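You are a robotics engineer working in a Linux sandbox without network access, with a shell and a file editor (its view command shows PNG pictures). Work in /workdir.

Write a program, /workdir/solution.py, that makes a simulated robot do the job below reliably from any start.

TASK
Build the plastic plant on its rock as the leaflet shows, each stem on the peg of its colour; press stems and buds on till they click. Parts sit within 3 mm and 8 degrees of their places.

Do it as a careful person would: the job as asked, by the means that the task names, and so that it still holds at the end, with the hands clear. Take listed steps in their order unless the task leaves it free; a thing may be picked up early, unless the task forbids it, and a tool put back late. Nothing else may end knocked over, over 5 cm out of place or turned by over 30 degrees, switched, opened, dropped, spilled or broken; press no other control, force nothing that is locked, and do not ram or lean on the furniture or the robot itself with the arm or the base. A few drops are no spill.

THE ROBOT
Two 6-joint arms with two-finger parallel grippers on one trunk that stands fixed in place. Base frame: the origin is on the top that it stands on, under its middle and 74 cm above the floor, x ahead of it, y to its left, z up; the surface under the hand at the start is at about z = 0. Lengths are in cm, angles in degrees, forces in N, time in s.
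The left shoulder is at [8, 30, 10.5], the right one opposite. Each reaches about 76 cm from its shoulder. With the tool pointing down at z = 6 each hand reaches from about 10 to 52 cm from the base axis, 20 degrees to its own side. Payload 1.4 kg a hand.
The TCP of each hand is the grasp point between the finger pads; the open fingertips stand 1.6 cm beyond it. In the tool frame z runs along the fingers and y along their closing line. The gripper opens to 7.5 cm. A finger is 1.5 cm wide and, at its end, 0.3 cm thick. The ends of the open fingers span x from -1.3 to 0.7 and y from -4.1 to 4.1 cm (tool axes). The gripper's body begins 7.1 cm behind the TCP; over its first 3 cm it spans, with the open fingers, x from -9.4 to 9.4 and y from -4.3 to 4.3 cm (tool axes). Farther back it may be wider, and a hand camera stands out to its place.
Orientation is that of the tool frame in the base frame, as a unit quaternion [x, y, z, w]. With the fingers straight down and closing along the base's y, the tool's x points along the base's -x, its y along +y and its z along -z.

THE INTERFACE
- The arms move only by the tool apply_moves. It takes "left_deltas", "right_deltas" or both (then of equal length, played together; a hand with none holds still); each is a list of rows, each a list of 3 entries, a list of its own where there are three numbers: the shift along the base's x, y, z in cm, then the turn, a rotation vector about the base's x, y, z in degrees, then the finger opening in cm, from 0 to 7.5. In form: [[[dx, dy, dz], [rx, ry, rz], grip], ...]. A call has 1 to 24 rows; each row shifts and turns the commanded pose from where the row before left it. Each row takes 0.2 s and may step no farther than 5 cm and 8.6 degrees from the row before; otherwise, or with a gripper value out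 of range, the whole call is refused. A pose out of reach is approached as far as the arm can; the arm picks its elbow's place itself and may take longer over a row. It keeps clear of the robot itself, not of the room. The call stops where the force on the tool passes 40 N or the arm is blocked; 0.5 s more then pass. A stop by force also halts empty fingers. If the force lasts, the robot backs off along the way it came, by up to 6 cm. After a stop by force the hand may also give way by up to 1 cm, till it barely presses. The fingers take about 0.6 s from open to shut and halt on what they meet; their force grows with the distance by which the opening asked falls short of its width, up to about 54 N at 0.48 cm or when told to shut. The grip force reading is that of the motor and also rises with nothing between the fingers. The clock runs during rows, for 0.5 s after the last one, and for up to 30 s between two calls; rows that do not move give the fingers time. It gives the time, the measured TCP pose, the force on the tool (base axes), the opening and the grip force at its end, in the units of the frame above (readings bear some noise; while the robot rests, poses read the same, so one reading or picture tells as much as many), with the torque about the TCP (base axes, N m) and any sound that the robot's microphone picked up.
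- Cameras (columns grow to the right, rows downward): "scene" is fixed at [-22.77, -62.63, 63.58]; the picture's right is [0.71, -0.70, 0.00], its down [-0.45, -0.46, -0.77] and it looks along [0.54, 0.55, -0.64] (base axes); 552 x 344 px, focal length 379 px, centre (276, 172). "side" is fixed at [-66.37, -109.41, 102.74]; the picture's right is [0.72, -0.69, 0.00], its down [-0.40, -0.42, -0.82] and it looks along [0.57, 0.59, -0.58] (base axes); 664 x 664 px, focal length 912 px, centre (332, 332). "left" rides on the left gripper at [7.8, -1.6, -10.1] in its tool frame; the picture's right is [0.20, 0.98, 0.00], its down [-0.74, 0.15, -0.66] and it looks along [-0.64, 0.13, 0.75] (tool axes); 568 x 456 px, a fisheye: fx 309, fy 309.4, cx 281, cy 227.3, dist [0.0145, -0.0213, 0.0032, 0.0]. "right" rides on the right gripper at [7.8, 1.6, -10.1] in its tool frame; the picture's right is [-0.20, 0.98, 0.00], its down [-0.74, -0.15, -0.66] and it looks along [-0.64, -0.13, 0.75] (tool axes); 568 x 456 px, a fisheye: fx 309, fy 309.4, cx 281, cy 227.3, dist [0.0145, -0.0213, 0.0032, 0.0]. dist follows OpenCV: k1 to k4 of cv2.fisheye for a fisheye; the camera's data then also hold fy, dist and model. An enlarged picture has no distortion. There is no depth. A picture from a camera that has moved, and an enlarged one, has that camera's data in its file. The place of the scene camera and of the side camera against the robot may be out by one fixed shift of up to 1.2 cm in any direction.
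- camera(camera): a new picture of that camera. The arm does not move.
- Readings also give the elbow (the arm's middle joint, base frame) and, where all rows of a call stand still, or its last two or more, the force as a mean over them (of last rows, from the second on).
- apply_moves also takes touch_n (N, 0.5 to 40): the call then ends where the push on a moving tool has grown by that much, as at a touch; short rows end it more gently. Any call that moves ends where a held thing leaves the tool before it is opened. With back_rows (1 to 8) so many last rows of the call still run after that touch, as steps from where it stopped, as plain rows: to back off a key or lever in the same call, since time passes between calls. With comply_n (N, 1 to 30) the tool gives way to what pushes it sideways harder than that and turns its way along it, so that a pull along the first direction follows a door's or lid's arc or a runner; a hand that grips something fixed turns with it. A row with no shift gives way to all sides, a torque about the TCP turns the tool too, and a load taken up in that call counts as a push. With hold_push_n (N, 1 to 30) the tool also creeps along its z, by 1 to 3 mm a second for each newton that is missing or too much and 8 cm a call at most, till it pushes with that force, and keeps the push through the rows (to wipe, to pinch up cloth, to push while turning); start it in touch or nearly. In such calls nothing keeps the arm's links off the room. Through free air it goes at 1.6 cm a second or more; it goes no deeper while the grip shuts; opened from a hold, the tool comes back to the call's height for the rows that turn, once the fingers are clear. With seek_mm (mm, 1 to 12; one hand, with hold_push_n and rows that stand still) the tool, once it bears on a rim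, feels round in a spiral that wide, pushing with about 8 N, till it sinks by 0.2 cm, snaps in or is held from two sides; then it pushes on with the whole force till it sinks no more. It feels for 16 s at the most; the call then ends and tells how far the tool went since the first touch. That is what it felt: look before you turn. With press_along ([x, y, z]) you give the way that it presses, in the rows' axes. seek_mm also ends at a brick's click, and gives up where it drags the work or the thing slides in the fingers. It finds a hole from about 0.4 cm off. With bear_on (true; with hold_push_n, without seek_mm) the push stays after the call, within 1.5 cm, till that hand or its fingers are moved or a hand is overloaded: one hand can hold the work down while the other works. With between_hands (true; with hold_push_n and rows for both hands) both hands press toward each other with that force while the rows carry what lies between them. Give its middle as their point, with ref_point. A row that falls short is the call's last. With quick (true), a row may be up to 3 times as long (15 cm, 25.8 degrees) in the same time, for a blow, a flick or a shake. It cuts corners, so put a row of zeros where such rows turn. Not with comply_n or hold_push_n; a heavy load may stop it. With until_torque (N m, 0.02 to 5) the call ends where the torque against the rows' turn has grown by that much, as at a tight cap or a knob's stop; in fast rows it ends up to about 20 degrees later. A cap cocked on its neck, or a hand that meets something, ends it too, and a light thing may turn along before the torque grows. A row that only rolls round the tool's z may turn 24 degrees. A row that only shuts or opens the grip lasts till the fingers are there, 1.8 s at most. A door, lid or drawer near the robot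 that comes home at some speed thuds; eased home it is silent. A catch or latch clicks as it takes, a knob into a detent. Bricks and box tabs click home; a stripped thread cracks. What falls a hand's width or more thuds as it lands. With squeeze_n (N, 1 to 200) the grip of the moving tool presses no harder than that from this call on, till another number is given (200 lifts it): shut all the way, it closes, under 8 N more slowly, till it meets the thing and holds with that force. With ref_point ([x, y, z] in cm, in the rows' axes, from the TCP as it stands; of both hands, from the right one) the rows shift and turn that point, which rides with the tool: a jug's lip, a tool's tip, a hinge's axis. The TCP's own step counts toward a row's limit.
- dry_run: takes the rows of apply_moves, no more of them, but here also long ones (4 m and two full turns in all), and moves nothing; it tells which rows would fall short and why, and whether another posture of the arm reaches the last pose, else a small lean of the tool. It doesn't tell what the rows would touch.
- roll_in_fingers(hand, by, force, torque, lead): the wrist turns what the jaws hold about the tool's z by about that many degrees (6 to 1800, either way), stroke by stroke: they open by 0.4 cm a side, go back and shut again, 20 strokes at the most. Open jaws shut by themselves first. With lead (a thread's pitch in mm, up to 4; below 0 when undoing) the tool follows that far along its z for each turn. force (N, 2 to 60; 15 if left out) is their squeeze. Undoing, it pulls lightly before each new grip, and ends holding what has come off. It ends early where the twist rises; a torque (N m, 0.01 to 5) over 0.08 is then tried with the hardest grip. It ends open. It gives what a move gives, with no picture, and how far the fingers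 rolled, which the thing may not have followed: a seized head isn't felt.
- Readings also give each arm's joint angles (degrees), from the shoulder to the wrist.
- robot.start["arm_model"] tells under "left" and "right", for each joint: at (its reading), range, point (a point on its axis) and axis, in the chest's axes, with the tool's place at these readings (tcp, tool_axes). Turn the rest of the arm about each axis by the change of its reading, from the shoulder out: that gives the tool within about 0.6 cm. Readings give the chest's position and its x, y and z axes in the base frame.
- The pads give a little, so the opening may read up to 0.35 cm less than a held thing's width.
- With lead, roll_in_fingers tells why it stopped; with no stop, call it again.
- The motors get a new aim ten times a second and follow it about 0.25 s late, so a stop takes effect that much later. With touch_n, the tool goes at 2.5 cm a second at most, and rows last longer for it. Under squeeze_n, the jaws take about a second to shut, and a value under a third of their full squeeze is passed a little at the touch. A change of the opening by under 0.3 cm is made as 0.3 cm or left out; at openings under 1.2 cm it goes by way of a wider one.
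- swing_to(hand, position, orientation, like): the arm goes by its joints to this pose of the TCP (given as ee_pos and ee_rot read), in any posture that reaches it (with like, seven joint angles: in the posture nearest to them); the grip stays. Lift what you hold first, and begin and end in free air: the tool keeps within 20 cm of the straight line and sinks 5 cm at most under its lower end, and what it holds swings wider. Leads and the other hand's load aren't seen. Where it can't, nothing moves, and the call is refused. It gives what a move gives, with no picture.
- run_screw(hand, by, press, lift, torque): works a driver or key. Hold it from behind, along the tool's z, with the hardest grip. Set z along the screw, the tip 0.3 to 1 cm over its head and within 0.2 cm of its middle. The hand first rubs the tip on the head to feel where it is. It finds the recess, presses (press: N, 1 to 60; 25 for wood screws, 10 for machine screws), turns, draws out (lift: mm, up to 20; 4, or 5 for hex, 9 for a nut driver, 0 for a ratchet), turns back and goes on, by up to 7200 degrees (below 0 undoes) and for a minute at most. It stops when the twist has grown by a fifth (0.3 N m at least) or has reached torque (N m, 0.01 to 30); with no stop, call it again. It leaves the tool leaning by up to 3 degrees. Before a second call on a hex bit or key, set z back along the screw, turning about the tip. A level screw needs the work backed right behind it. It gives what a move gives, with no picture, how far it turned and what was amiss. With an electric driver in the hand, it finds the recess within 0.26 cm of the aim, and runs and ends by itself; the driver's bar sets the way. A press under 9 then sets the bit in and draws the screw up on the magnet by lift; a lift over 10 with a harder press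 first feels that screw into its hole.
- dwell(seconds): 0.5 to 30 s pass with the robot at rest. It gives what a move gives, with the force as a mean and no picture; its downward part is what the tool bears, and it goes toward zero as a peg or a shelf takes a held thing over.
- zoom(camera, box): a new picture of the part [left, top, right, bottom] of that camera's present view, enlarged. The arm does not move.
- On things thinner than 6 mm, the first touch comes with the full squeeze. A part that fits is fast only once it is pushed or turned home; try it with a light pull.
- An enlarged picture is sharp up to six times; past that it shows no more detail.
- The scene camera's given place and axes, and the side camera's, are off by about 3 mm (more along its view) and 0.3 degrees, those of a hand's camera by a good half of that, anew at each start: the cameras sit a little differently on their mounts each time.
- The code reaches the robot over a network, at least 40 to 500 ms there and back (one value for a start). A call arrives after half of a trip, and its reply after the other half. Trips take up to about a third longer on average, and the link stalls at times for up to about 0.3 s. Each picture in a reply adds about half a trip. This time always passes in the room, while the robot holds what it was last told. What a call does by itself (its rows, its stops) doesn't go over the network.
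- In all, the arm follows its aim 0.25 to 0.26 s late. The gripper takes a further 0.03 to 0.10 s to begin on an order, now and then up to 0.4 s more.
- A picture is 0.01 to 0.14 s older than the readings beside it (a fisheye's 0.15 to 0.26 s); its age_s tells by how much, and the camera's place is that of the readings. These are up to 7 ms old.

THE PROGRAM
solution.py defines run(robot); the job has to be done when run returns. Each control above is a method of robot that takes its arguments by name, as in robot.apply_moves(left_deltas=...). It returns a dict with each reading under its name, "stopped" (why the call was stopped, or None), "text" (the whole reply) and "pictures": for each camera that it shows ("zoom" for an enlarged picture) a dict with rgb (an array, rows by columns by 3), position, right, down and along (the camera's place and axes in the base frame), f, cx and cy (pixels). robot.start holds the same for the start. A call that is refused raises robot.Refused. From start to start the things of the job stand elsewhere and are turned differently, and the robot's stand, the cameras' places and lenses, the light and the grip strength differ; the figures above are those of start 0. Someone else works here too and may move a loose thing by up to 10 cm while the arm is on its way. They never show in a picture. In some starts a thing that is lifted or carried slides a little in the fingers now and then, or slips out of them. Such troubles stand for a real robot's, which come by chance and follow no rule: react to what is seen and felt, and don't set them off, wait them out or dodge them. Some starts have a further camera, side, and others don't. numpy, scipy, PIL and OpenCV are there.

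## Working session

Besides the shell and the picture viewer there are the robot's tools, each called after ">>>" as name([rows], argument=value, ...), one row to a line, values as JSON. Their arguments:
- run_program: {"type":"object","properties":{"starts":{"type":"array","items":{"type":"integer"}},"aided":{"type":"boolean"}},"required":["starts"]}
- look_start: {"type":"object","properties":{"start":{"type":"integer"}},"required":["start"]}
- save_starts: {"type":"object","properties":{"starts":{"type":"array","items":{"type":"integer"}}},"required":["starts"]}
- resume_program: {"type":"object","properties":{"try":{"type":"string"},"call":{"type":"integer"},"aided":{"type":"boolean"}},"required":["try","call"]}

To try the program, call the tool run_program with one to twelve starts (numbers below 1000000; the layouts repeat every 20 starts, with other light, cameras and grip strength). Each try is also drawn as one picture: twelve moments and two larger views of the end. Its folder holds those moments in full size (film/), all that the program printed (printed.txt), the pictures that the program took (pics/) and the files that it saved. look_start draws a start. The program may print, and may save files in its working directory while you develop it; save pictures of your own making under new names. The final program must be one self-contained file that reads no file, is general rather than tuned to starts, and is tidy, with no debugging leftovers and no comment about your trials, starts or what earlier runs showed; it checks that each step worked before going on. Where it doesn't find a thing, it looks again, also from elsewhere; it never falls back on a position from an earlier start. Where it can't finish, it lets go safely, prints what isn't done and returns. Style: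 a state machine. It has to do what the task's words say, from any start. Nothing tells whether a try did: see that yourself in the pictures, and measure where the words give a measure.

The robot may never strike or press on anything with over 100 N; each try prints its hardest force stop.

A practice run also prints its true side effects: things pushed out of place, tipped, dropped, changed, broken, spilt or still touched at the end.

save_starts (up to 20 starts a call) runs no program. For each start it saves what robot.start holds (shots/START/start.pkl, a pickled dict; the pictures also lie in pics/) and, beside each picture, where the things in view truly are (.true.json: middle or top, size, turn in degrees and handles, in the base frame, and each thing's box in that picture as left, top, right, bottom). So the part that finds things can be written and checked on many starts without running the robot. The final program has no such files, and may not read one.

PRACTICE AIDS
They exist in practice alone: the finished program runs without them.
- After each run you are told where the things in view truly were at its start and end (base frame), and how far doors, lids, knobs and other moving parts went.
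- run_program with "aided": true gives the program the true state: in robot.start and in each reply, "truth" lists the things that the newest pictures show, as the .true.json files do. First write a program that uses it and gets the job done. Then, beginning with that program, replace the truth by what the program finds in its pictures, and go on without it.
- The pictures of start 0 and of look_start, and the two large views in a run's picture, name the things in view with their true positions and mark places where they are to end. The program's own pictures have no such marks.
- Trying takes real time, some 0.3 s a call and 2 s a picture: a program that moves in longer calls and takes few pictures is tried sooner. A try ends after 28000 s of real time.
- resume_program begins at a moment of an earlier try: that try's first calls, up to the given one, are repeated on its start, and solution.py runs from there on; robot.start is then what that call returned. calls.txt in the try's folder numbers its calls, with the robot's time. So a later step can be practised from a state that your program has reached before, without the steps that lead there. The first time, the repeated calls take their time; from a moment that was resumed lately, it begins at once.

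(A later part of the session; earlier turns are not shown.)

```bash
cd /workdir && cat src/d_plan.py
```

```text
# --------------------------------------------------------------------------------------------
# What stands where, and ways between it

FIXED_POSTS = [(0, 0, 6, 70), (6, 30, 4.5, 13), (6, -30, 4.5, 13)]  # trunk and arm bases
CLUTTER_HEIGHT = 8.0   # of whatever stands beside the work
VERGES = (6.5, 20.0)   # how far beside the work a low hand may go: as a rule, and if it must
LEAFLET_SLOPE = 0.45
PARKED = (0, 20, 22, 30)
TRAVEL_GAP, WORK_GAP = 2.0, 0.7
HOVER = 1.5


@dataclass(eq=False)
class Part:
    kind: Kind
    pose: Pose

    @property
    def middle(self):
        return self.pose.along(self.kind.height / 2)

    def posts(self):
        """Upright cylinders (x, y, radius, top) that enclose the part."""
        lean = norm(self.pose.axis[:2])
        ends = np.linspace(self.kind.height, 0, int(self.kind.height * lean) + 2)
        return [(x, y, self.kind.radius, z + self.kind.radius * lean)
                for x, y, z in map(self.pose.along, ends)]


class Scene:
    """What is known of the table."""

    def __init__(self):
        self.loose = []
        self.vacant = []    # flat places that rings were taken from
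        self.rock = None    # at the middle peg's foot, x toward the white peg
        self.built = {stem: [] for stem in PLANT}
        self.bounds = None  # of the work: its back, right and left
        self.verge = VERGES[0]

    def seat(self, stem, level):
        """Where the part belongs that has so many parts under it."""
        return self.rock @ Pose([PEG_PLACES[stem], 0, HUB_HEIGHT * level], turn(2, STAGGER * (level - 1)))

    def spike(self, stem):
        """The tip that the next part goes on, and the shape that shows under it."""
        level = len(self.built[stem])
        length = STEM_LENGTH[stem] - HUB_HEIGHT * level if level else PEG_HEIGHT
        shape = Shape(rod_piece(0, length)) if level else PEG
        return self.seat(stem, level).shifted(UP * length), shape.placed(Pose(-UP * length))

    def fitted(self, stems=PLANT):
        return [Part(kind, self.seat(stem, level))
                for stem in stems for level, kind in enumerate(self.built[stem])]

    def posts(self, but=None):
        """Upright cylinders round everything but one loose part or one stem of the plant."""
        parts = [part for part in self.loose if part is not but]
        parts += self.fitted([stem for stem in PLANT if stem != but])
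        posts = FIXED_POSTS + [post for part in parts for post in part.posts()]
        if self.rock:
            posts += [(*(self.rock @ [x, 0, 0])[:2], 4.5, ROCK_TOP) for x in (-7, -3.5, 0, 3.5, 7)]
        return np.array(posts, float)

    def gaps(self, points, posts):
        """How far each point is from the posts, the leaflet and whatever is beside the work."""
        x, y, z = points.T
        across = np.hypot(x[:, None] - posts[:, 0], y[:, None] - posts[:, 1]) - posts[:, 2]
        gaps = np.maximum(across, z[:, None] - posts[:, 3]).min(1)
        if self.bounds is None:
            return np.minimum(gaps, np.maximum(z - max(STEM_LENGTH.values()) - 1, 24 - x))
        back, right, left = self.bounds
        beside = np.maximum(np.minimum(y - right, left - y) + self.verge, z - CLUTTER_HEIGHT)
        return np.minimum.reduce([gaps, beside, back + LEAFLET_SLOPE * z - x, z + 0.3])


def block(low, high, step):
    """Points on the faces of a box."""
    grid = np.stack(np.meshgrid(*[np.linspace(a, b, int((b - a) / step) + 2)
                                  for a, b in zip(low, high)]), -1).reshape(-1, 3)
    return grid[((grid == low) | (grid == high)).any(1)]


def backward(tool):
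    """The level direction in which the fingers come off an upright rod."""
    return unit(np.cross(UP, tool.R[:, 1]))


def fingers(width):
    """The fingers in the tool's frame."""
    tip = [(0.72, 1.62, 0.32), (-0.58, 1.62, 0.32), (-4.5, -2.8, 1.3), (0.72, -2.8, 1.3)]
    root = tip[2:] + [(-9.4, -5.3, 2.5), (-9.4, -6.0, 2.5), (0.72, -6.0, 2.5)]
    return Shape(*[np.array([[x, side * (width / 2 + thickness * face), z]
                             for x, z, thickness in outline for face in (0, 1)])
                   for side in (1, -1) for outline in (tip, root)])


def palm(width):
    half = max(4.6, width / 2 + 3.2)
    return np.array([-9.9, -half, -10]), np.array([1.5, half, -6])


@lru_cache
def hand_spheres(sign, width):
    """Spheres (x, y, z, radius) in the tool's frame that stand for the hand."""
    edges = [np.linspace(piece[i], piece[i - 2], 6) for piece in fingers(width).pieces
             for i in range(len(piece))]
    camera = block([6.3, 1.6 * sign - 2, -13], [9.6, 1.6 * sign + 2, -8.3], 2.0)
    groups = ((np.concatenate(edges), 0.0), (block(*palm(width), 2.0), 0.6), (camera, 0.6),
              (np.linspace([6, 0, -12], [0, 0, -14], 4), 1.5),
              (np.linspace([-4.4, 0, -12], [-4.4, 0, -20], 3), 4.0))
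    return np.concatenate([np.c_[points, np.full(len(points), radius)] for points, radius in groups])


@dataclass
class Plan:
    arm: Arm
    part: Part
    tool: Pose         # the grasp
    spot: Pose = None  # where the part is first put down, if it cannot go straight to its stem


class Planner:
    """Checks postures against the scene and finds routes. A load is a Part in the tool's frame."""

    def __init__(self, rig, scene):
        self.rig, self.scene = rig, scene

    @staticmethod
    def body(arm, q, width, load=None):
        """Centres and radii of spheres for the hand, its load and the links; and the hand's count."""
        tool, places, _ = arm.chain(q)
        hand = hand_spheres(arm.sign, round(width))
        points, radii = hand[:, :3], hand[:, 3]
        if load:
            corners = load.pose @ load.kind.shape.corners[::len(load.kind.shape.corners) // 40]
            points, radii = np.r_[points, corners], np.r_[radii, np.zeros(len(corners))]
        links = np.concatenate([np.linspace(places[i + 1], places[i], 6, endpoint=False) for i in (1, 2, 3)])
        return np.r_[tool @ points, np.delete(links, [4, 5], 0)], np.r_[radii, np.full(16, 4.0)], len(hand)

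    def gauge(self, arm, width, load=None, but=None, other=None):
        """A function that tells how much room the arm has at given joint angles.

        other: the other arm's (joint angles, finger opening, load), if not as it is now.
        """
        second = self.rig.other(arm)
        centres, sizes, _ = self.body(second, *(other or (second.joints, second.width)))
        tree, posts = cKDTree(centres), self.scene.posts(but)

        def room(q):
            points, radii, count = self.body(arm, q, width, load)
            distance, nearest = tree.query(points, distance_upper_bound=14)
            apart = distance - np.r_[sizes, 0][nearest] - 1.0
            upper_arm = np.linspace(*arm.chain(q)[1][1:3], 10)
            own = norm(points[:count, None] - upper_arm, axis=-1).min() - 4.5
            return min((np.minimum(self.scene.gaps(points, posts), apart) - radii).min(), own)
        return room

    def route(self, arm, goal, load=None, narrow=0.0):
        """Joint angles to pass on a clear way to the goal, or None.

        So far from its ends (narrow) the way may stay as tight as it is there.
        """
        room = self.gauge(arm, arm.opening, load)
        nodes = [arm.joints, goal]
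        ends = [(arm.forward(q).p, min(room(q), TRAVEL_GAP) - 0.4) for q in nodes]
        for q in nodes[:2]:
            nodes += [arm.raised(q, height) for height in (4, 9, 16)]
            nodes += [arm.posture(q[0], *place) for place in (PARKED[1:], (30, 30, 50))]
            nodes += [arm.solve(arm.forward(q).shifted(backward(arm.forward(q)) * 7 + UP * 3))]
        nodes = [q for i, q in enumerate(nodes) 
                 if i < 2 or (q is not None and (q > JOINT_LIMITS[:, 0] + 3).all())]
        places = [arm.forward(q).p for q in nodes]

        def length(i, j):
            return norm(places[i] - places[j]) + 0.15 * abs(nodes[i] - nodes[j]).sum() + 2

        def clear(i, j):
            for q in np.linspace(nodes[i], nodes[j], int(length(i, j) / 1.5) + 2):
                p = arm.forward(q).p
                if room(q) < min(TRAVEL_GAP, *(gap + 0.15 * max(0, norm(p - end) - narrow)
                                               for end, gap in ends)):
                    return False
            return True

        queue, reached = [(0.0, 0.0, [0])], set()
        while queue:
            _, cost, path = heapq.heappop(queue)
            if path[-1] in reached or (len(path) > 1 and not clear(*path[-2:])):
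                continue
            if path[-1] == 1:
                return [nodes[i] for i in path[1:]]
            reached.add(path[-1])
            for i in set(range(len(nodes))) - reached:
                further = cost + length(path[-1], i)
                heapq.heappush(queue, (further + (i != 1) * length(i, 1), further, path + [i]))
        return None

    def go(self, arm, goal, load=None):
        path = self.route(arm, goal, load) or self.route(arm, goal, load, 14.0)
        if path is None:
            raise Trouble("there is no clear way for the %s arm" % arm.side)
        self.rig.move({arm: path})

    def park(self, arm, load=None):
        goal = arm.posture(*PARKED)
        if abs(goal - arm.joints).max() > 5:
            self.go(arm, goal, load)

    def parked(self, arm):
        return arm.posture(*PARKED), 7.5

    def fits(self, arm, tool, width, load=None, but=None):
        """Joint angles for a pose that is in reach and clear while the other arm is parked."""
        q = arm.solve(tool)
        if q is not None and self.gauge(arm, width, load, but, self.parked(self.rig.other(arm)))(q) > WORK_GAP:
            return q
        return None

    def stand_off(self, arm, tool, width):
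        """Joint angles from which a straight way leads to a grasp, clear of the part."""
        room = self.gauge(arm, width, other=self.parked(self.rig.other(arm)))
        for distance, height in ((0, 3.5), (0, 5), (3, 3.5), (6, 2.5), (8, 2.5), (3, 9)):
            q = arm.solve(tool.shifted(backward(tool) * distance + UP * height))
            if q is not None and room(q) > 1.0:
                return q
        return None

    def placings(self, arm, load, stem):
        """(turn from the arm's own plane, tool pose) that put the load's mouth on the stem's tip."""
        tip, period = self.scene.spike(stem)[0], load.kind.period or 12.0
        tool = tip @ load.pose.inverse()
        askew = wrap(bearing(tool.R[:, 1]) - 90 - bearing(tip.p - arm.base))
        turns = sorted(wrap(askew, period) + period * np.arange(-3, 4), key=abs)
        return [(angle, tool.turned(turn(2, angle - askew), tip.p)) for angle in turns]

    def placing(self, arm, load, stem, askew=45.0):
        """Joint angles to hover over the stem's tip with and those for the watching arm, or None."""
        width = load.kind.grip_width
        for tool in (tool for angle, tool in self.placings(arm, load, stem) if abs(angle) < askew):
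            q = self.fits(arm, tool.shifted(UP * HOVER), width, load, stem)
            if (q is not None and arm.solve(tool.shifted(UP * (HOVER + 1.5))) is not None
                    and self.fits(arm, tool.shifted(-UP * 1.2), width + 1.5, but=stem) is not None):
                watch = self.watch(self.rig.other(arm), stem, q, load)
                if watch is not None:
                    return q, watch
        return None

    def watch(self, eye, stem, carrier_q, load):
        """Joint angles from which the free hand's camera sees the stem's tip across the other's view."""
        carrier, tip = self.rig.other(eye), self.scene.spike(stem)[0].p
        centres, radii, count = self.body(carrier, carrier_q, load.kind.opening)
        rooms = [self.gauge(eye, 7.5, other=(carrier.raised(carrier_q, height), load.kind.opening, load))
                 for height in (0, 5, 10)]
        posts = self.scene.posts(stem)
        facing = bearing(carrier.forward(carrier_q).R[:, 1]) - 90
        options = [(abs(slope - 15) / 6 + abs(distance - 24) / 3 + abs(aside) / 15, slope, distance, aside)
                   for slope in (9, 15, 20, 26) for distance in (21, 24, 27, 31) for aside in range(-45, 46, 15)]
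        for _, slope, distance, aside in sorted(options):
            yaw = bearing(tip - eye.base) + aside
            camera = tip - turn(2, yaw) @ turn(1, slope) @ [distance, 0, 0]
            R = leaning(yaw, 65 - slope)
            q = eye.solve(Pose(camera - R @ eye.mount.p, R))
            if (q is None or camera[2] < 9.5 or not 55 < abs(wrap(yaw - facing)) < 125
                    or any(room(q) < TRAVEL_GAP for room in rooms)):
                continue
            sight = np.linspace(camera, tip, 25)[:-2]
            hand_gaps = norm(sight[:, None] - centres[:count], axis=-1) - radii[:count]
            if self.scene.gaps(sight, posts).min() > 0.8 and hand_gaps.min() > 1.0:
                return q
        return None

    def grasps(self, part):
        """Ways to take a part, the handiest first: (cost, arm, tool pose)."""
        kind, options = part.kind, []
        for arm in self.rig.arms:
            radial = bearing(part.pose.p - arm.base)
            reach = abs(norm((part.pose.p - arm.base)[:2]) - 32) / 10
            if part.pose.tilt < 45:
                depth = 1.0 if kind.form == "ring" else 0.6
                ways = [(abs(pitch - 22) / 5 + abs(aside) / 40, turn(2, radial + aside), pitch)
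                        for pitch in (22, 30, 38, 12, 0, -15, -25, -32) for aside in range(-54, 55, 6)]
            else:
                depth, along = 1.2, turn(2, bearing(part.pose.axis))
                ways = [(pitch / 20, along, pitch) for pitch in (58, 68, 85)]
                ways += [(5 + pitch / 20, along @ turn(2, 180), -pitch) for pitch in (65, 85)]
            for cost, heading, pitch in ways:
                R = swing(UP, part.pose.axis) @ heading @ leaning(0, pitch)
                options.append((cost + reach, arm, Pose(part.pose.along(kind.grip_height) - R @ [0.05, 0, depth], R)))
        return options

    def can_take(self, arm, part, tool):
        return (self.fits(arm, tool, part.kind.opening, but=part) is not None
                and arm.solve(tool.shifted(UP * 3)) is not None
                and self.stand_off(arm, tool, part.kind.opening) is not None)

    def direct(self, parts, stem):
        """The best plan that takes one of these parts straight to the stem, or None."""
        options = []
        for part in parts:
            for cost, arm, tool in self.grasps(part):
                load = Part(part.kind, tool.inverse() @ part.pose)
                if arm.solve(tool) is not None:
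                    askew = abs(self.placings(arm, load, stem)[0][0]) if part.kind.period else 0
                    distance = norm((self.scene.spike(stem)[0].p - arm.base)[:2])
                    options.append((cost + askew / 15 + distance / 10, Plan(arm, part, tool), load))
        for _, plan, load in sorted(options, key=lambda option: option[0]):
            if self.placing(plan.arm, load, stem, 25.0) and self.can_take(plan.arm, plan.part, plan.tool):
                return plan
        return None

    def set_downs(self, arm, part, load):
        """Poses in which the arm can put a part down, lying as it lay."""
        rest = (part.pose @ part.kind.shape.corners)[:, 2].min()
        posts = self.scene.posts(part)
        for place in self.scene.vacant + [np.r_[part.middle[:2], rest]]:
            if self.scene.gaps(place[None] + UP, posts)[0] < min(part.kind.radius + 1, 1.2):
                continue
            for angle in (0, 30, -30, 60, -60, 90, -90, 120, -120, 150, -150):
                pose = part.pose.turned(turn(2, angle), part.middle).shifted(place - [*part.middle[:2], rest])
                if self.can_take(arm, part, pose @ load.pose.inverse()):
                    yield pose

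    def indirect(self, parts, stem):
        """A plan that first puts one of these parts where it can be taken properly, or None."""
        for part in parts:
            grasps = sorted(self.grasps(part), key=lambda option: option[0])
            for _, arm, tool in islice((g for g in grasps if self.can_take(g[1], part, g[2])), 3):
                for pose in self.set_downs(arm, part, Part(part.kind, tool.inverse() @ part.pose)):
                    if self.direct([Part(part.kind, pose)], stem):
                        return Plan(arm, part, tool, pose)
        return None

    def plan(self, parts, stem):
        for self.scene.verge in VERGES:
            plan = self.direct(parts, stem) or self.indirect(parts, stem)
            if plan:
                return plan
        raise Trouble("no hand can take the part")
```

```bash
cd /workdir && cat src/e_find.py dev/x4.py dev/dbg.py
```

```text
# --------------------------------------------------------------------------------------------
# Finding things

CELL = 0.25
SIGHT = 40.0  # how far from the camera's foot point parts are looked for
GROUND = np.stack(np.meshgrid(np.arange(5, 58, CELL), np.arange(-64, 64, CELL), [0.0]), -1)[:, :, 0]
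LOOKOUTS = [(45, 24, 22, 20), (0, 24, 22, 20), (-20, 16, 13, -6), (-45, 24, 22, 20), (45, 16, 13, -6),
            (85, 24, 22, 20), (20, 30, 28, 35), (60, 28, 20, 45), (-75, 16, 13, -6)]


def overhead(view, colour, height):
    """Map of the table: how much the picture shows this colour at this height over each cell."""
    return sample(view.tint(colour) * (view.covered == 0), view.project(GROUND + UP * height))


def peaks(score, least, count, apart):
    """The cells where a map is highest, at least so far apart."""
    score, found = score.astype(np.float32), []
    while len(found) < count and score.max() > least:
        column, row = cv2.minMaxLoc(score)[3]
        found.append(GROUND[row, column])
        cv2.circle(score, (column, row), int(apart / CELL), 0, -1)
    return found


def patches(view, colour, radius, height):
    """Map of lone patches of about this radius."""
    tint = overhead(view, colour, height)
    _, labels, stats, _ = cv2.connectedComponentsWithStats(np.uint8(tint > 0.2))
    tint *= (stats[:, cv2.CC_STAT_AREA] * CELL ** 2 < 6 * radius ** 2 + 12)[labels]
    return blur(tint, 0.5 * radius / CELL) - blur(tint, 1.5 * radius / CELL)


def uprights(view, colour):
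    """Map of thin upright bars on a wider foot of this colour."""
    foot = cv2.erode(overhead(view, colour, 1.2), np.ones((3, 3)))
    seen = foot > 0.3
    if not seen.any():
        return foot * 0
    feet = GROUND[seen]
    across = unit(np.cross(feet - view.pose.p, UP))
    side = view.project(feet + 3 * UP + across) - view.project(feet + 3 * UP)

    def bar(height, half):
        pixels = view.project(feet + UP * height)
        middle = sample(view.log, pixels)
        left, right = (middle - sample(view.log, pixels + s * half * side) for s in (1, -1))
        if colour == "white":
            left, right = np.maximum(left, 0), np.maximum(right, 0)
        return ramp(np.sqrt(np.maximum(0, (left * right).sum(-1))), 0.04, 0.22)

    score = np.zeros(seen.shape, np.float32)
    score[seen] = bar(1.2, 1.2) * np.mean([bar(height, 0.55) for height in np.linspace(3, 7.5, 7)], 0)
    return score * foot


def hints(view, kind):
    """Places near the camera and in plain view where a wide picture suggests a part of this kind."""
    if kind.form == "stem":
        places = peaks(uprights(view, kind.colour), 0.3, 3, 2.5)
    else:
        places = peaks(patches(view, kind.colour, kind.radius, 1.3), 0.1, 6, 1.6 * kind.radius + 0.5)
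    bulk = lathe((0.8 * kind.radius, 0.5), (0.8 * kind.radius, min(kind.height, 5)), sides=8)
    return [place for place in places if norm((place - view.pose.p)[:2]) < SIGHT
            and view.bares(place + bulk) > 0.8]


def rock_hints(view):
    """Poses of the rock that a wide picture suggests: a brown disc between a white and a black."""
    light = sample(view.log.mean(-1), view.project(GROUND + UP * ROCK_TOP))
    contrast = blur(light, 0.6 / CELL) - blur(light, 2.0 / CELL)
    maps = {stem: cv2.dilate(blur(overhead(view, stem, ROCK_TOP), 0.5 / CELL) * ramp(contrast, 0, full),
                             np.ones((5, 5))) for stem, full in (("white", 0.15), ("black", -0.3))}
    found = []
    for middle in peaks(patches(view, "brown", 1.35, ROCK_TOP), 0.12, 4, 3):
        rocks = [Pose(middle + UP * ROCK_TOP, turn(2, yaw)) for yaw in range(0, 360, 3)]
        scores = 1.0
        for stem, tint in maps.items():
            places = np.array([rock @ [PEG_PLACES[stem], 0, 0] for rock in rocks])
            scores = scores * sample(tint, (places - GROUND[0, 0])[:, :2] / CELL)
        found.append((scores.max(), rocks[scores.argmax()]))
    return [rock for score, rock in sorted(found, key=lambda entry: -entry[0]) if score > 0.12]


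def resting(kind, place):
    """The ways in which a part may rest on the table with its middle over a place."""
    upright = Pose(place + UP * TRAY_FLOOR)
    if kind.form == "ring":
        return spun(upright, kind.period, 6.0)
    if kind.form == "stem":
        return [upright]
    lying = Pose(place + [-1.6, 0, TRAY_FLOOR + 0.65], turn(1, 82))
    return [upright] + [lying.turned(turn(2, yaw), place) for yaw in range(0, 360, 15)]


def slid_to(view, pose, rise):
    """The pose moved along the line of sight till it has risen by so much."""
    sight = pose.p - view.pose.p
    return pose.shifted(sight * rise / sight[2])


def settled(pose):
    """The pose set upright, if it nearly is."""
    return pose.turned(swing(pose.axis, UP)) if pose.tilt < 9 else pose


class Finder:
    """Looks for the parts and the rock with the hands' cameras."""

    def __init__(self, rig, scene, planner):
        self.rig, self.scene, self.planner = rig, scene, planner

    def look(self, arm, point=None, radius=None):
        """A picture with the hand's own fingers and body marked as hiding what is behind them."""
        view = self.rig.look(arm, point, radius)
        view.cover(fingers(arm.width), arm.tool)
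        view.cover(Shape(block(*palm(arm.width), 3.0)), arm.tool)
        return view

    def inspect(self, arm, kind, guesses, reach, anchored=False):
        """The pose of a loose part near the guesses, from an enlarged picture; or None."""
        height = min(kind.height / 2, 2.5)
        view = self.look(arm, guesses[0].along(height), max(kind.radius, height) + reach)
        if kind.form == "stem":
            guesses = rocked(view, guesses[0], 9)
        found = match(view, kind.shape, kind.colour, guesses, reach, (1.0, 5.0 if kind.period else 2.0))
        if kind.period and 0.4 < found.quality < 0.8:
            tipped = [pose.turned(rotation(turn(2, yaw) @ [16, 0, 0]))
                      for yaw in range(0, 360, 60) for pose in spun(found.pose, 16, 8.0)]
            again = match(view, kind.shape, kind.colour, tipped, 1.0, (1.0, 6.0))
            found = max(found, again, key=lambda m: m.quality)
        if found.quality < 0.6:
            return None
        pose = found.pose
        if kind.period and pose.tilt < 12:
            held = arm.tool.inverse() @ pose
            arm.level(pose.axis)
            pose, view.pose = arm.tool @ held, arm.tool @ arm.mount
        rise = TRAY_FLOOR - (pose @ kind.shape.corners)[:, 2].min()
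        return settled(slid_to(view, pose, rise) if anchored and abs(rise) < 4 else pose)

    def inspect_rock(self, arm, guess):
        view = self.look(arm, guess.p, 10.0)
        discs = {stem: match(view, Shape(DISC), stem, [guess @ Pose([x, 0, 0])], 2.0, (1.0, 2.0))
                 for stem, x in PEG_PLACES.items()}
        places = {stem: slid_to(view, m.pose, ROCK_TOP - m.pose.p[2]).p for stem, m in discs.items()}
        rock = Pose(np.mean(list(places.values()), 0), turn(2, bearing(places["white"] - places["black"])))
        sound = all(discs[stem].quality > 0.45 and norm(rock @ [x, 0, 0] - places[stem]) < 0.8
                    for stem, x in PEG_PLACES.items())
        return rock if sound else None

    def scan(self, arm, wanted, found):
        """Adds to found what the arm sees of the wanted kinds; returns the rock's pose if it sees it."""
        view = self.look(arm)
        rocks = rock_hints(view)
        for part in self.scene.fitted():
            view.cover(part.kind.shape, part.pose)
        for kind in sorted(set(wanted), key=lambda kind: (not kind.period, kind.colour)):
            view.pose = arm.tool @ arm.mount
            pixels = [view.project(place + UP * 1.3) for place in
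                      hints(view, uprights(view) if kind.form == "stem" else None, kind)]
            for pixel in pixels:
                ray, eye = arm.lens().ray(pixel), arm.lens().pose.p
                place = eye + ray * (1.3 - eye[2]) / ray[2] - UP * 1.3
                known = [part for part in found if part.kind is kind]
                if len(known) >= wanted.count(kind) or any(norm((part.middle - place)[:2]) < 4.5 for part in known):
                    continue
                pose = self.inspect(arm, kind, resting(kind, place), 1.8, anchored=True)
                if pose:
                    found.append(Part(kind, pose))
        view.pose = arm.tool @ arm.mount
        return next(filter(None, (self.inspect_rock(arm, guess) for guess in rock_hints(view)[:2])), None)
def run(robot):
    rig=Rig(robot); scene=Scene(); P=Planner(rig,scene); F=Finder(rig,scene,P)
    for a in rig.arms: P.park(a)
    wanted=[KINDS[c] for _,c in STEPS]; found=[]; rec=[]
    for i,lo in enumerate(LOOKOUTS[:5]):
        for a in rig.arms:
            P.go(a,a.posture(*lo)); n=len(found); n0=_n[0]
            rock=F.scan(a,wanted,found)
            rec.append((i,a.side,n0+1,_n[0],a.offsets.copy(),(rock.p,rock.R) if rock else None,[(p.kind.colour,p.pose.p,p.pose.R) for p in found[n:]]))
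    pickle.dump(rec,open('survey.pkl','wb'))
    print(len(found),'of',len(wanted),'pics',_n[0],'missing',[k.colour for k in set(wanted) if sum(p.kind is k for p in found)<wanted.count(k)],'rocks',[(r[0],r[1][0]) for r in rec if r[5]])

# ---------------- development only ----------------
import pickle, os, time
np.set_printoptions(precision=2,suppress=True,linewidth=200)
LOG=[]; VIEWS=[]; _n=[0]
def _draw(view,shape,pose,hidden,col):
    pts,_=view.outline(shape,pose,hidden,2.0)
    if len(pts):
        u=np.round(view.project(pose@pts)).astype(int); view.dbg[u[:,1],u[:,0]]=col
_vinit=View.__init__
def _vi(self,picture,pose):
    _vinit(self,picture,pose); self.dbg=picture['rgb'].copy(); _n[0]+=1; self.n=_n[0]
    self.meta={k:(v if k!='rgb' else v.shape) for k,v in picture.items()}
    VIEWS.append(dict(n=self.n,meta=self.meta,cam=(pose.p,pose.R)))
    os.makedirs('v',exist_ok=True); cv2.imwrite(f'v/raw_{self.n:03d}.png',picture['rgb'][...,::-1])
View.__init__=_vi
_match=match
def match(view,shape,colour,guesses,reach,spread=(0.7,3.0),hidden=None,tries=3):
    m=_match(view,shape,colour,guesses,reach,spread,hidden,tries)
    _draw(view,shape,m.pose,hidden,(255,0,255) if colour not in('purple','pink','red') else (0,255,0))
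    view.k=getattr(view,'k',0)+1
    if view.k<8: cv2.putText(view.dbg,f'{view.n} {colour} {m.quality:.2f}',(3,16*view.k),0,.55,(255,255,0),1)
    cv2.imwrite(f'v/fit_{view.n:03d}.jpg',view.dbg[...,::-1],[1,92])
    P=lambda p:(p.p,p.R)
    LOG.append(dict(n=view.n,meta=view.meta,cam=P(view.pose),colour=colour,pieces=shape.pieces if len(shape.pieces)<5 else None,guesses=[P(g) for g in guesses],reach=reach,spread=spread,hidden=hidden.pieces if hidden else None,pose=P(m.pose),q=m.quality))
    return m
_send=Rig.send
MOVES=[]
def _s(self,aims,rest=0,**o):
    b={a.side:(a.aim.copy(),a.motors.copy()) for a in aims}
    try: _send(self,aims,rest,**o)
    finally:
        for a in aims: MOVES.append(dict(side=a.side,aim0=b[a.side][0],m0=b[a.side][1],aims=np.array(aims[a]),aim=a.aim.copy(),m=a.motors.copy(),force=a.force.copy(),width=a.width,n=_n[0]))
Rig.send=_s
_SKIP=('left_','right_','chest','t:')
def _wrap_robot(robot):
    am=robot.apply_moves
    def f(**kw):
        r=am(**kw); ex=[l for l in r['text'].split('\n') if not(l.startswith(_SKIP) or 'joints allow' in l) and l.strip()]
        if ex or r['stopped']: print('   >>',r['t'],r['stopped'],ex)
        return r
    class W:
        def __getattr__(s,k): return f if k=='apply_moves' else getattr(robot,k)
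    return W()
_run=run
def run(robot):
    t=time.time()
    try: _run(_wrap_robot(robot))
    finally:
        pickle.dump(LOG,open('fits.pkl','wb')); pickle.dump(MOVES,open('moves.pkl','wb')); pickle.dump(VIEWS,open('views.pkl','wb')); print('real time',round(time.time()-t),'cpu',round(time.process_time()))
```

```bash
cd /workdir && cat dev/x2.py; cat dev/m3.py dev/sv.py dev/h1.py dev/fake.py
```

```text
def fingers(width):
    side=[(0.72,1.62,.32),(-.58,1.62,.32),(-4.5,-2.8,1.3),(.72,-2.8,1.3)]
    return Shape(*[np.array([[x,s*(width/2+t*k),z] for x,z,t in side for k in(0,1)]) for s in(1,-1)])
def held_frame(kind,theta):
    R=leaning(0,theta).T
    return Pose(np.array([0.05,0,1.0 if kind.form=='ring' else 0.6])-R[:,2]*kind.grip_height,R)
def watch_q(arm,target,el,dist=25,dyaw=0):
    yaw=bearing(target-arm.base)+dyaw; R=leaning(yaw,90-el-19)
    d=turn(2,yaw)@turn(1,el)@[1,0,0]; return arm.solve(Pose(target-d*dist-R@arm.mount.p,R))
def high(rig,arm,z=19):
    t=arm.tool; yaw=bearing(t.p-arm.base); r=min(norm((t.p-arm.base)[:2]),30)
    return arm.solve(Pose(np.r_[arm.base[:2],z]+turn(2,yaw)@[r,0,0],leaning(yaw,25)))
def home(arm): return arm.solve(Pose([28,-29*arm.sign,19],leaning(0,25)))
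def pick(rig,arm,kind,pos,theta,yaw=None):
    yaw=bearing(pos-arm.base) if yaw is None else yaw
    H=held_frame(kind,theta); part=Pose(pos,turn(2,yaw)); tool=part@H.inverse()
    arm.opening=kind.grip_width+(2.2 if kind.form=='stem' else 1.0)
    back=-tool.axis*3.0 if kind.form!='stem' else turn(2,yaw)@[-3.5,0,1.0]
    rig.move({arm:[arm.solve(tool.shifted(back+[0,0,8] if kind.form!='stem' else back*2+[0,0,5])),arm.solve(tool.shifted(back))]})
    v=rig.look(arm,part.along(min(kind.height/2,2.5)),kind.radius+1.5 if kind.form!='stem' else 4)
    v.cover(fingers(arm.width),arm.tool)
    m=match(v,kind.shape,kind.colour,spun(part,kind.period) if kind.period else rocked(v,part,6),2.0,(.7,3 if kind.period else 1))
    print('seen',kind.colour,m.pose.p,m.pose.axis,round(m.quality,2))
    if kind.form=='ring':
        rel=arm.tool.inverse()@m.pose; arm.level(m.pose.axis); m.pose=arm.tool@rel; print('  offsets',arm.offsets,m.pose.p,m.pose.axis)
    part=Pose(m.pose.p,turn(2,yaw)); tool=part@H.inverse()
    return m.pose.turned(swing(m.pose.axis,UP)),tool,back
def take(rig,arm,kind,seen,tool,back,squeeze=200):
    rig.glide(arm,tool.shifted(back*.6)); rig.glide(arm,tool); e=arm.tool.p-tool.p; rig.settle(arm,tool,.12); print(' err',e,arm.tool.p-tool.p)
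    rig.grip(arm,0,squeeze)
    held=arm.tool.inverse()@seen
    rig.glide(arm,arm.tool.shifted(UP*3))
    g=arm.tool@held; v=rig.look(arm,g.along(min(kind.height/2,1.5)),kind.radius+.7 if kind.form!='stem' else 3)
    v.cover(fingers(arm.width),arm.tool)
    m=match(v,kind.shape,kind.colour,spun(g,8) if kind.period else rocked(v,g,9),0.7,(.3,2))
    h2=arm.tool.inverse()@m.pose; print('held',held.p,held.axis,'->',h2.p,h2.axis,round(m.quality,2),'width',arm.width,arm.squeeze)
    return h2
def offset(views,parts,targets):
    A=[];b=[];N=[];T=[]
    for i,(v,m,t) in enumerate(zip(views,parts,targets)):
        r=unit(t.p-v.pose.p); n=unit(np.cross(r,t.axis)); A.append(n); b.append(n@(t.p-m.p)); N.append(np.cross(m.axis,n)); T.append(-np.degrees(n@m.axis))
        if i: w=np.cross(n,r); A.append(w); b.append(w@(t.p-m.p))
    return np.linalg.solve(A,b),np.linalg.solve(N+[parts[0].axis],T+[0])
def align(rig,arm,eye,kind,held,tshape,tcol,obs_t,gap=.4,rounds=10):
    own_t=obs_t; fine=False; reach=1.5; delta=np.zeros(3)
    for it in range(rounds):
        g=arm.tool@held; rad=max(kind.radius+.4,2.6); hid=fingers(arm.width).placed(held.inverse())
        v1=rig.look(arm,g.p-UP*.5,rad); v2=rig.look(eye,g.p+delta,rad+(1.0 if it==0 else 0))
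        m1=match(v1,kind.shape,kind.colour,[g] if kind.period else rocked(v1,g,3),.4,(.2,1.5),hid)
        g2=m1.pose.shifted(delta)
        m2=match(v2,kind.shape,kind.colour,spun(g2,8) if kind.period else rocked(v2,g2,6),reach,(.7,2),hid); delta=m2.pose.p-m1.pose.p
        for v,m in((v1,m1),(v2,m2)): v.cover(kind.shape,m.pose); v.cover(hid,m.pose)
        t1=match(v1,tshape,tcol,rocked(v1,own_t,3),reach,(.5,1.5)); t2=match(v2,tshape,tcol,rocked(v2,obs_t,3),reach,(.5,1.5)); obs_t=t2.pose; reach=.6
        D,w=offset([v1,v2],[m1.pose,m2.pose],[t1.pose,t2.pose]); own_t=Pose(m1.pose.p+D)
        J=arm.jacobian(arm.joints,m1.pose.p); dq=np.linalg.solve(J[:3,[3,4,1]],D); land=J[:3,[3,4]]@dq[:2]
        print(it,'D',D,'w',w[:2].round(1),'land',land,'q',np.round([m1.quality,m2.quality,t1.quality,t2.quality],2),'delta',delta)
        if -D[2]<.12: rig.glide(arm,arm.tool.shifted(UP*(D[2]+gap)))
        elif norm(land)>.4 or norm(w)>2.0 or -D[2]>.8:
            goal=arm.tool.turned(rotation(w),m1.pose.p).shifted(D+UP*gap); rig.glide(arm,goal); fine=False; print('   coarse err',arm.tool.p-goal.p)
        elif norm(land)>.055+.005*it:
            p0=arm.tool.p; ch=np.zeros(6); ch[3:5]=dq[:2]*(abs(dq[:2])*norm(J[:3,3:5],axis=0)>.035)
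            if not fine: ch[3:5]+=(ch[3:5]!=0)*(arm.motors-arm.aim)[3:5]
            else: ch*=.7
            fine=True; rig.nudge(arm,ch); print('   fine',dq[:2],ch[3:5],arm.tool.p-p0)
        else: return held,dq[2],J,(v2,m2.pose,t2.pose)
    raise Trouble('no alignment')
def depth(rig,eye,k,guess,tip,hid=None,reach=1.0):
    v=rig.look(eye,guess.p,max(k.radius+.6,2.6)); m=match(v,k.shape,k.colour,[guess],reach,(.2,2),hid); print('  depth',tip.p-m.pose.p,m.pose.axis,round(m.quality,2)); return m.pose
def mate(rig,arm,k,held,tshape,tcol,tip,theta,el):
    eye=rig.other(arm); eye.opening=7.5
    yaw=bearing(tip.p-arm.base); goal=Pose(tip.along(1.2),turn(2,yaw))@held_frame(k,theta).inverse()
    up=max(2,19-goal.p[2])
    rig.move({eye:[high(rig,eye),watch_q(eye,tip.p,el)],arm:[high(rig,arm),arm.solve(goal.shifted(UP*up)),arm.solve(goal.shifted(UP*1)),arm.solve(goal)]})
    held,d1,J,(v2,m2,tip)=align(rig,arm,eye,k,held,tshape,tcol,tip)
    print('ALIGNED',arm.tool.p,arm.force); hid=fingers(arm.width).placed(held.inverse())
    q=arm.joints.copy(); q[1]+=d1+.3/-J[2,1]; z0=arm.tool.p.copy()
    rig.move({arm:[q]},stride=.3,rest=2); print('down',arm.tool.p-z0,arm.force,arm.aim-arm.motors)
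    m2=depth(rig,eye,k,m2.shifted(arm.tool.p-z0),tip,hid)
    if k.form=='ring':
        rig.glide(arm,arm.tool.shifted(-UP*1.0),.3); print('down',arm.tool.p-z0,arm.force,arm.aim-arm.motors); m2=depth(rig,eye,k,m2.shifted(-UP),tip,hid)
    else:
        st=arm.tool; rig.clicked=False
        for F in (1,3,5,7,9,11,13,15,17,19,21,23,25):
            rig.press(arm,st,held.p,-UP,F); print(F,arm.tool.p-z0,arm.force,rotation_vector(arm.tool.R@st.R.T).round(1),arm.width,arm.squeeze)
            if rig.clicked: break
        m2=depth(rig,eye,k,m2.shifted(-UP*.6),tip,hid)
        rig.relax(arm); print(arm.tool.p-z0,arm.force)
    rig.grip(arm,k.grip_width+1.5); rig.glide(arm,arm.tool.shifted(turn(2,yaw)@[-4,0,2]))
    rig.look(eye)
    if k.form!='ring': depth(rig,eye,k,m2,tip)
    return tip
PEGTIP=PEG.placed(Pose([0,0,-PEG_HEIGHT]))
def run(robot):
    rig=Rig(robot); L,R=rig.arms
    rig.move({a:[home(a)] for a in rig.arms})
    pick(rig,R,KINDS['yellow'],np.array([33.8,-14.7,.4]),22)
    rig.glide(R,R.tool.shifted(UP*8),3)
    pick(rig,L,KINDS['green'],np.array([27,18.8,.4]),22)
    rig.glide(L,L.tool.shifted(UP*8),3)
    k=KINDS['white']
    held=take(rig,R,k,*pick(rig,R,k,np.array([46,-22.7,.4]),22))
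    tip=mate(rig,R,k,held,PEGTIP,'white',Pose([33,-5,2.8]),22,20)
    top=Pose(tip.p+UP*(k.height-PEG_HEIGHT))
    for i,(arm,c,p) in enumerate(((L,'green',[27,18.8,.4]),(R,'red',[26.6,-14.6,.4]),(R,'yellow',[33.8,-14.7,.4]))):
        k=KINDS[c]; rig.move({a:[high(rig,a),home(a)] for a in rig.arms})
        held=take(rig,arm,k,*pick(rig,arm,k,np.array(p),22),squeeze=20)
        mate(rig,arm,k,held,Shape(rod_piece(-(6.3-1.8*i),0)),'white',top,22,5)
    k=KINDS['orange']; arm=R; rig.move({a:[high(rig,a),home(a)] for a in rig.arms})
    held=take(rig,arm,k,*pick(rig,arm,k,np.array([39.6,-32.3,.4]),22))
    mate(rig,arm,k,held,Shape(rod_piece(-.9,0)),'white',top,22,5)
    rig.move({a:[high(rig,a),home(a)] for a in rig.arms})
import sys,glob,cv2,numpy as np,os
# usage: m3.py cols size RUN:start:n,n,n-n ...   (r suffix on n = raw)
cols,S=int(sys.argv[1]),int(sys.argv[2]); ims=[]
for a in sys.argv[3:]:
    r,s,ns=a.split(':'); run=glob.glob(f'/workdir/runs/{int(r):03d}_start{s}')[0]
    for t in ns.split(','):
        raw=t.endswith('r'); b=t.rstrip('r').split('-')
        for n in range(int(b[0]),int(b[-1])+1):
            fs=[f for f in ([] if raw else [f'{run}/v/fit_{n:03d}.jpg'])+[f'{run}/v/raw_{n:03d}.png'] if os.path.exists(f)]
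            if not fs: continue
            im=cv2.imread(fs[0]); k=S/max(im.shape[:2]); im=cv2.resize(im,None,fx=k,fy=k,interpolation=cv2.INTER_AREA)
            o=np.zeros((S,S,3),np.uint8); o[:im.shape[0],:im.shape[1]]=im[:S,:S]
            cv2.putText(o,f's{s} #{n}',(3,S-6),0,.5,(0,255,255),1); ims.append(o)
while len(ims)%cols: ims.append(ims[0]*0)
cv2.imwrite('/workdir/tmp/m.png',np.vstack([np.hstack(ims[i:i+cols]) for i in range(0,len(ims),cols)]))
from fake import *
for run in sorted(glob.glob(f'/workdir/runs/{sys.argv[1]}_*'),key=lambda r:int(r.split('start')[1])):
    s=int(run.split('start')[1]); rec=pickle.load(open(run+'/survey.pkl','rb')); T=truth(s); ry=[t for t in T if colour(t)=='rock'][0]['centre']
    E={'left':[],'right':[]}; oth=[]; rocks=[]
    for i,side,n0,n1,off,rock,parts in rec:
        if rock: rocks.append(f'{side[0]}{i}{rock[0][:2]-ry[:2]}{bearing(rock[1][:,0])+90:.1f}')
        for c,p,R in parts:
            k=KINDS[c]
            if k.period:
                t=min((t for t in T if colour(t)==c),key=lambda t:norm(p[:2]-t['centre'][:2])); E[side].append([*(p[:2]-t['centre'][:2]),wrap(bearing(R[:,0])-t['yaw'],k.period)])
                if Pose(p,R).tilt>1 or norm(E[side][-1][:2])>3.5: oth.append(f'!{c}{p}t{Pose(p,R).tilt:.0f}')
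            else: oth.append(f'{c[:3]}{p[:2]-[0,ry[1]]}'+(f't{Pose(p,R).tilt:.0f}y{bearing(R[:,2]):.0f}' if Pose(p,R).tilt>1 else ''))
    print(s,*[f'{k[0]}: {np.median(v,0)} max{norm(np.array(v)[:,:2],axis=1).max():.1f}' for k,v in E.items() if v],'|',*rocks,'\n   ',*oth)
from fake import *
def load(run,v):
    m=dict(v['meta']); m['rgb']=cv2.imread(f"{run}/v/raw_{v['n']:03d}.png")[...,::-1].copy()
    V=object.__new__(View); S._vinit(V,m,Pose(*v['cam'])); return V
if __name__=='__main__':
  for run in sorted(glob.glob(f'/workdir/runs/{sys.argv[1]}_*'),key=lambda r:int(r.split('start')[1])):
    s=int(run.split('start')[1]); rec=pickle.load(open(run+'/survey.pkl','rb')); VS={v['n']:v for v in pickle.load(open(run+'/views.pkl','rb'))}
    st=pickle.load(open(f'/workdir/shots/{s}/start.pkl','rb')); sc=layout(s,np.random.default_rng(0)); out=[]; seen=set()
    for i,side,n0,n1,off,rock,parts in rec:
        V=load(run,VS[n0]); a=Arm(side,st); tool=V.pose@a.mount.inverse()
        V.cover(fingers(7.5),tool); V.cover(Shape(block(*palm(7.5),3.0)),tool)
        if n1>n0: V.pose=Pose(*VS[n1]['cam'])
        o=[]
        for k in KINDS.values():
            for p in hints(V,k):
                d,j=min((norm((q.middle-p)[:2]),j) for j,q in enumerate(sc.loose) if q.kind is k)
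                if d>5.5: o.append(f'{k.colour[:3]}{p[:2]-[0,sc.rock.p[1]]}'.replace('. ',' '))
                else: seen.add(j)
        for r in rock_hints(V): o.append('ROCK' if norm(r.p-sc.rock.p)<5 and abs(bearing(r.R[:,0])+90)<12 else 'badrock')
        if o: out.append(f'{side[0]}{i}:'+','.join(o))
    print(s,'miss',[p.kind.colour for j,p in enumerate(sc.loose) if j not in seen],*out)
# offline planner check on the true layouts
import sys,pickle,json,glob,time,numpy as np
sys.path.insert(0,'/workdir')
import solution as S
from solution import *
np.set_printoptions(precision=1,suppress=True,linewidth=200)
def truth(s):
    T={}
    for f in glob.glob(f'/workdir/shots/{s%20}/**/*.true.json',recursive=True):
        for t in json.load(open(f))['things']: T[(t['name'],round(t['centre'][0]),round(t['centre'][1]))]=t
    return list(T.values())
def colour(t): return next((c for c in KINDS if c in t['name']),'rock')
def layout(s,rng):
    sc=Scene(); T=truth(s); ry=[t for t in T if colour(t)=='rock'][0]['centre'][1]
    sc.rock=Pose([33,ry,ROCK_TOP],turn(2,-90))
    for t in T:
        c=colour(t)
        if c in('green','teal','red','yellow'): sc.loose.append(Part(KINDS[c],Pose([*t['centre'][:2],max(0,t['foot_top_z'][0])],turn(2,t['yaw']))))
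    for c,y in(('brown',-16.7),('white',-24.7),('black',-32.7)): sc.loose.append(Part(KINDS[c],Pose([46,ry+y,.4])))
    for c,y in(('purple',-21.5),('pink',-28.5),('orange',-34.3)):
        g=resting(KINDS[c],np.array([40,ry+y,0.])); sc.loose.append(Part(KINDS[c],g[0] if rng.random()<.3 else g[rng.integers(1,25)]))
    P=np.array([p.middle for p in sc.loose]); sc.bounds=(P[:,0].max()+3.5,P[:,1].min(),P[:,1].max())
    return sc
class Fake(Rig):
    def move(self,paths,**k):
        for a,p in paths.items(): a.motors=p[-1].copy(); a.width=a.opening; self.legs.append(len(p))
if __name__=='__main__':
  for s in map(int,sys.argv[1:]):
    class R: start=pickle.load(open(f'/workdir/shots/{s%20}/start.pkl','rb'))
    rig=Fake(R); rig.legs=[]; sc=layout(s,np.random.default_rng(s)); P=Planner(rig,sc); t0=time.time(); out=[]
    for a in rig.arms: P.park(a)
    for a in rig.arms:
        for lo in LOOKOUTS:
            q=a.posture(*lo)
            if a.solve(a.forward(q),1.0) is None or P.route(a,q) is None: out.append(f'!lookout {a.side[0]}{lo}')
    for stem,c in STEPS:
      for rep in range(2):
        parts=[p for p in sc.loose if p.kind.colour==c]
        if not parts: out.append('NOPART '+c); sc.built[stem].append(KINDS[c]); break
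        try: pl=P.plan(parts,stem)
        except Trouble: pl=None
        if not pl: out.append(f'NOPLAN {c}{[p.pose.p for p in parts]}'); sc.built[stem].append(KINDS[c]); break
        a=pl.arm; eye=rig.other(a); k=pl.part.kind; load=Part(k,pl.tool.inverse()@pl.part.pose)
        try:
            a.opening=k.opening; P.go(a,P.stand_off(a,pl.tool,k.opening)); sc.loose.remove(pl.part); a.opening=a.width=k.grip_width
            a.motors=a.solve(pl.tool.shifted(UP*3))
            if k.period and pl.part.pose.p[2]>.2: sc.vacant.append(pl.part.pose.p)
            if pl.spot:
                P.go(a,a.solve((pl.spot@load.pose.inverse()).shifted(UP*3)),load); sc.loose.append(Part(k,pl.spot)); out.append(f'shift[{c} {a.side[0]} {pl.part.pose.p[:2]}->{pl.spot.p[:2]}]'); P.park(a); continue
            P.park(a,load); q,w=P.placing(a,load,stem); eye.opening=7.5; P.go(eye,w); P.go(a,a.raised(q,1.5),load)
            th=np.degrees(np.arcsin(-a.forward(q).R[2,0])); ask=wrap(bearing(a.forward(q).R[:,1])-90-bearing(a.forward(q).p-a.base))
            out.append(f'{c[:2]}{a.side[0].upper()}{th:.0f}/{ask:.0f}d{norm(eye.lens().pose.p-sc.spike(stem)[0].p):.0f}')
            a.motors=a.solve(a.forward(q).shifted(-UP*2.5)); sc.built[stem].append(k); a.opening=a.width=k.opening
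            so=P.stand_off(a,a.tool,k.opening); a.motors=so; P.park(a); P.park(eye)
        except Trouble as e: pickle.dump((rig,sc,P,a,load,pl,stem),open('/workdir/tmp/fail.pkl','wb')) if 0 else print('FAIL',a.side,a.tool.p,pl.part.pose.p,pl.tool.p,pl.tool.R[:,2],eye.tool.p,e); out.append(f"TROUBLE {c} line {e.__traceback__.tb_lineno} {e.__traceback__.tb_next.tb_frame.f_code.co_name}"); [setattr(x,'motors',x.posture(*PARKED)) for x in rig.arms]
        break
    print(s,round(time.time()-t0),'s legs',np.bincount(rig.legs),*out)
```

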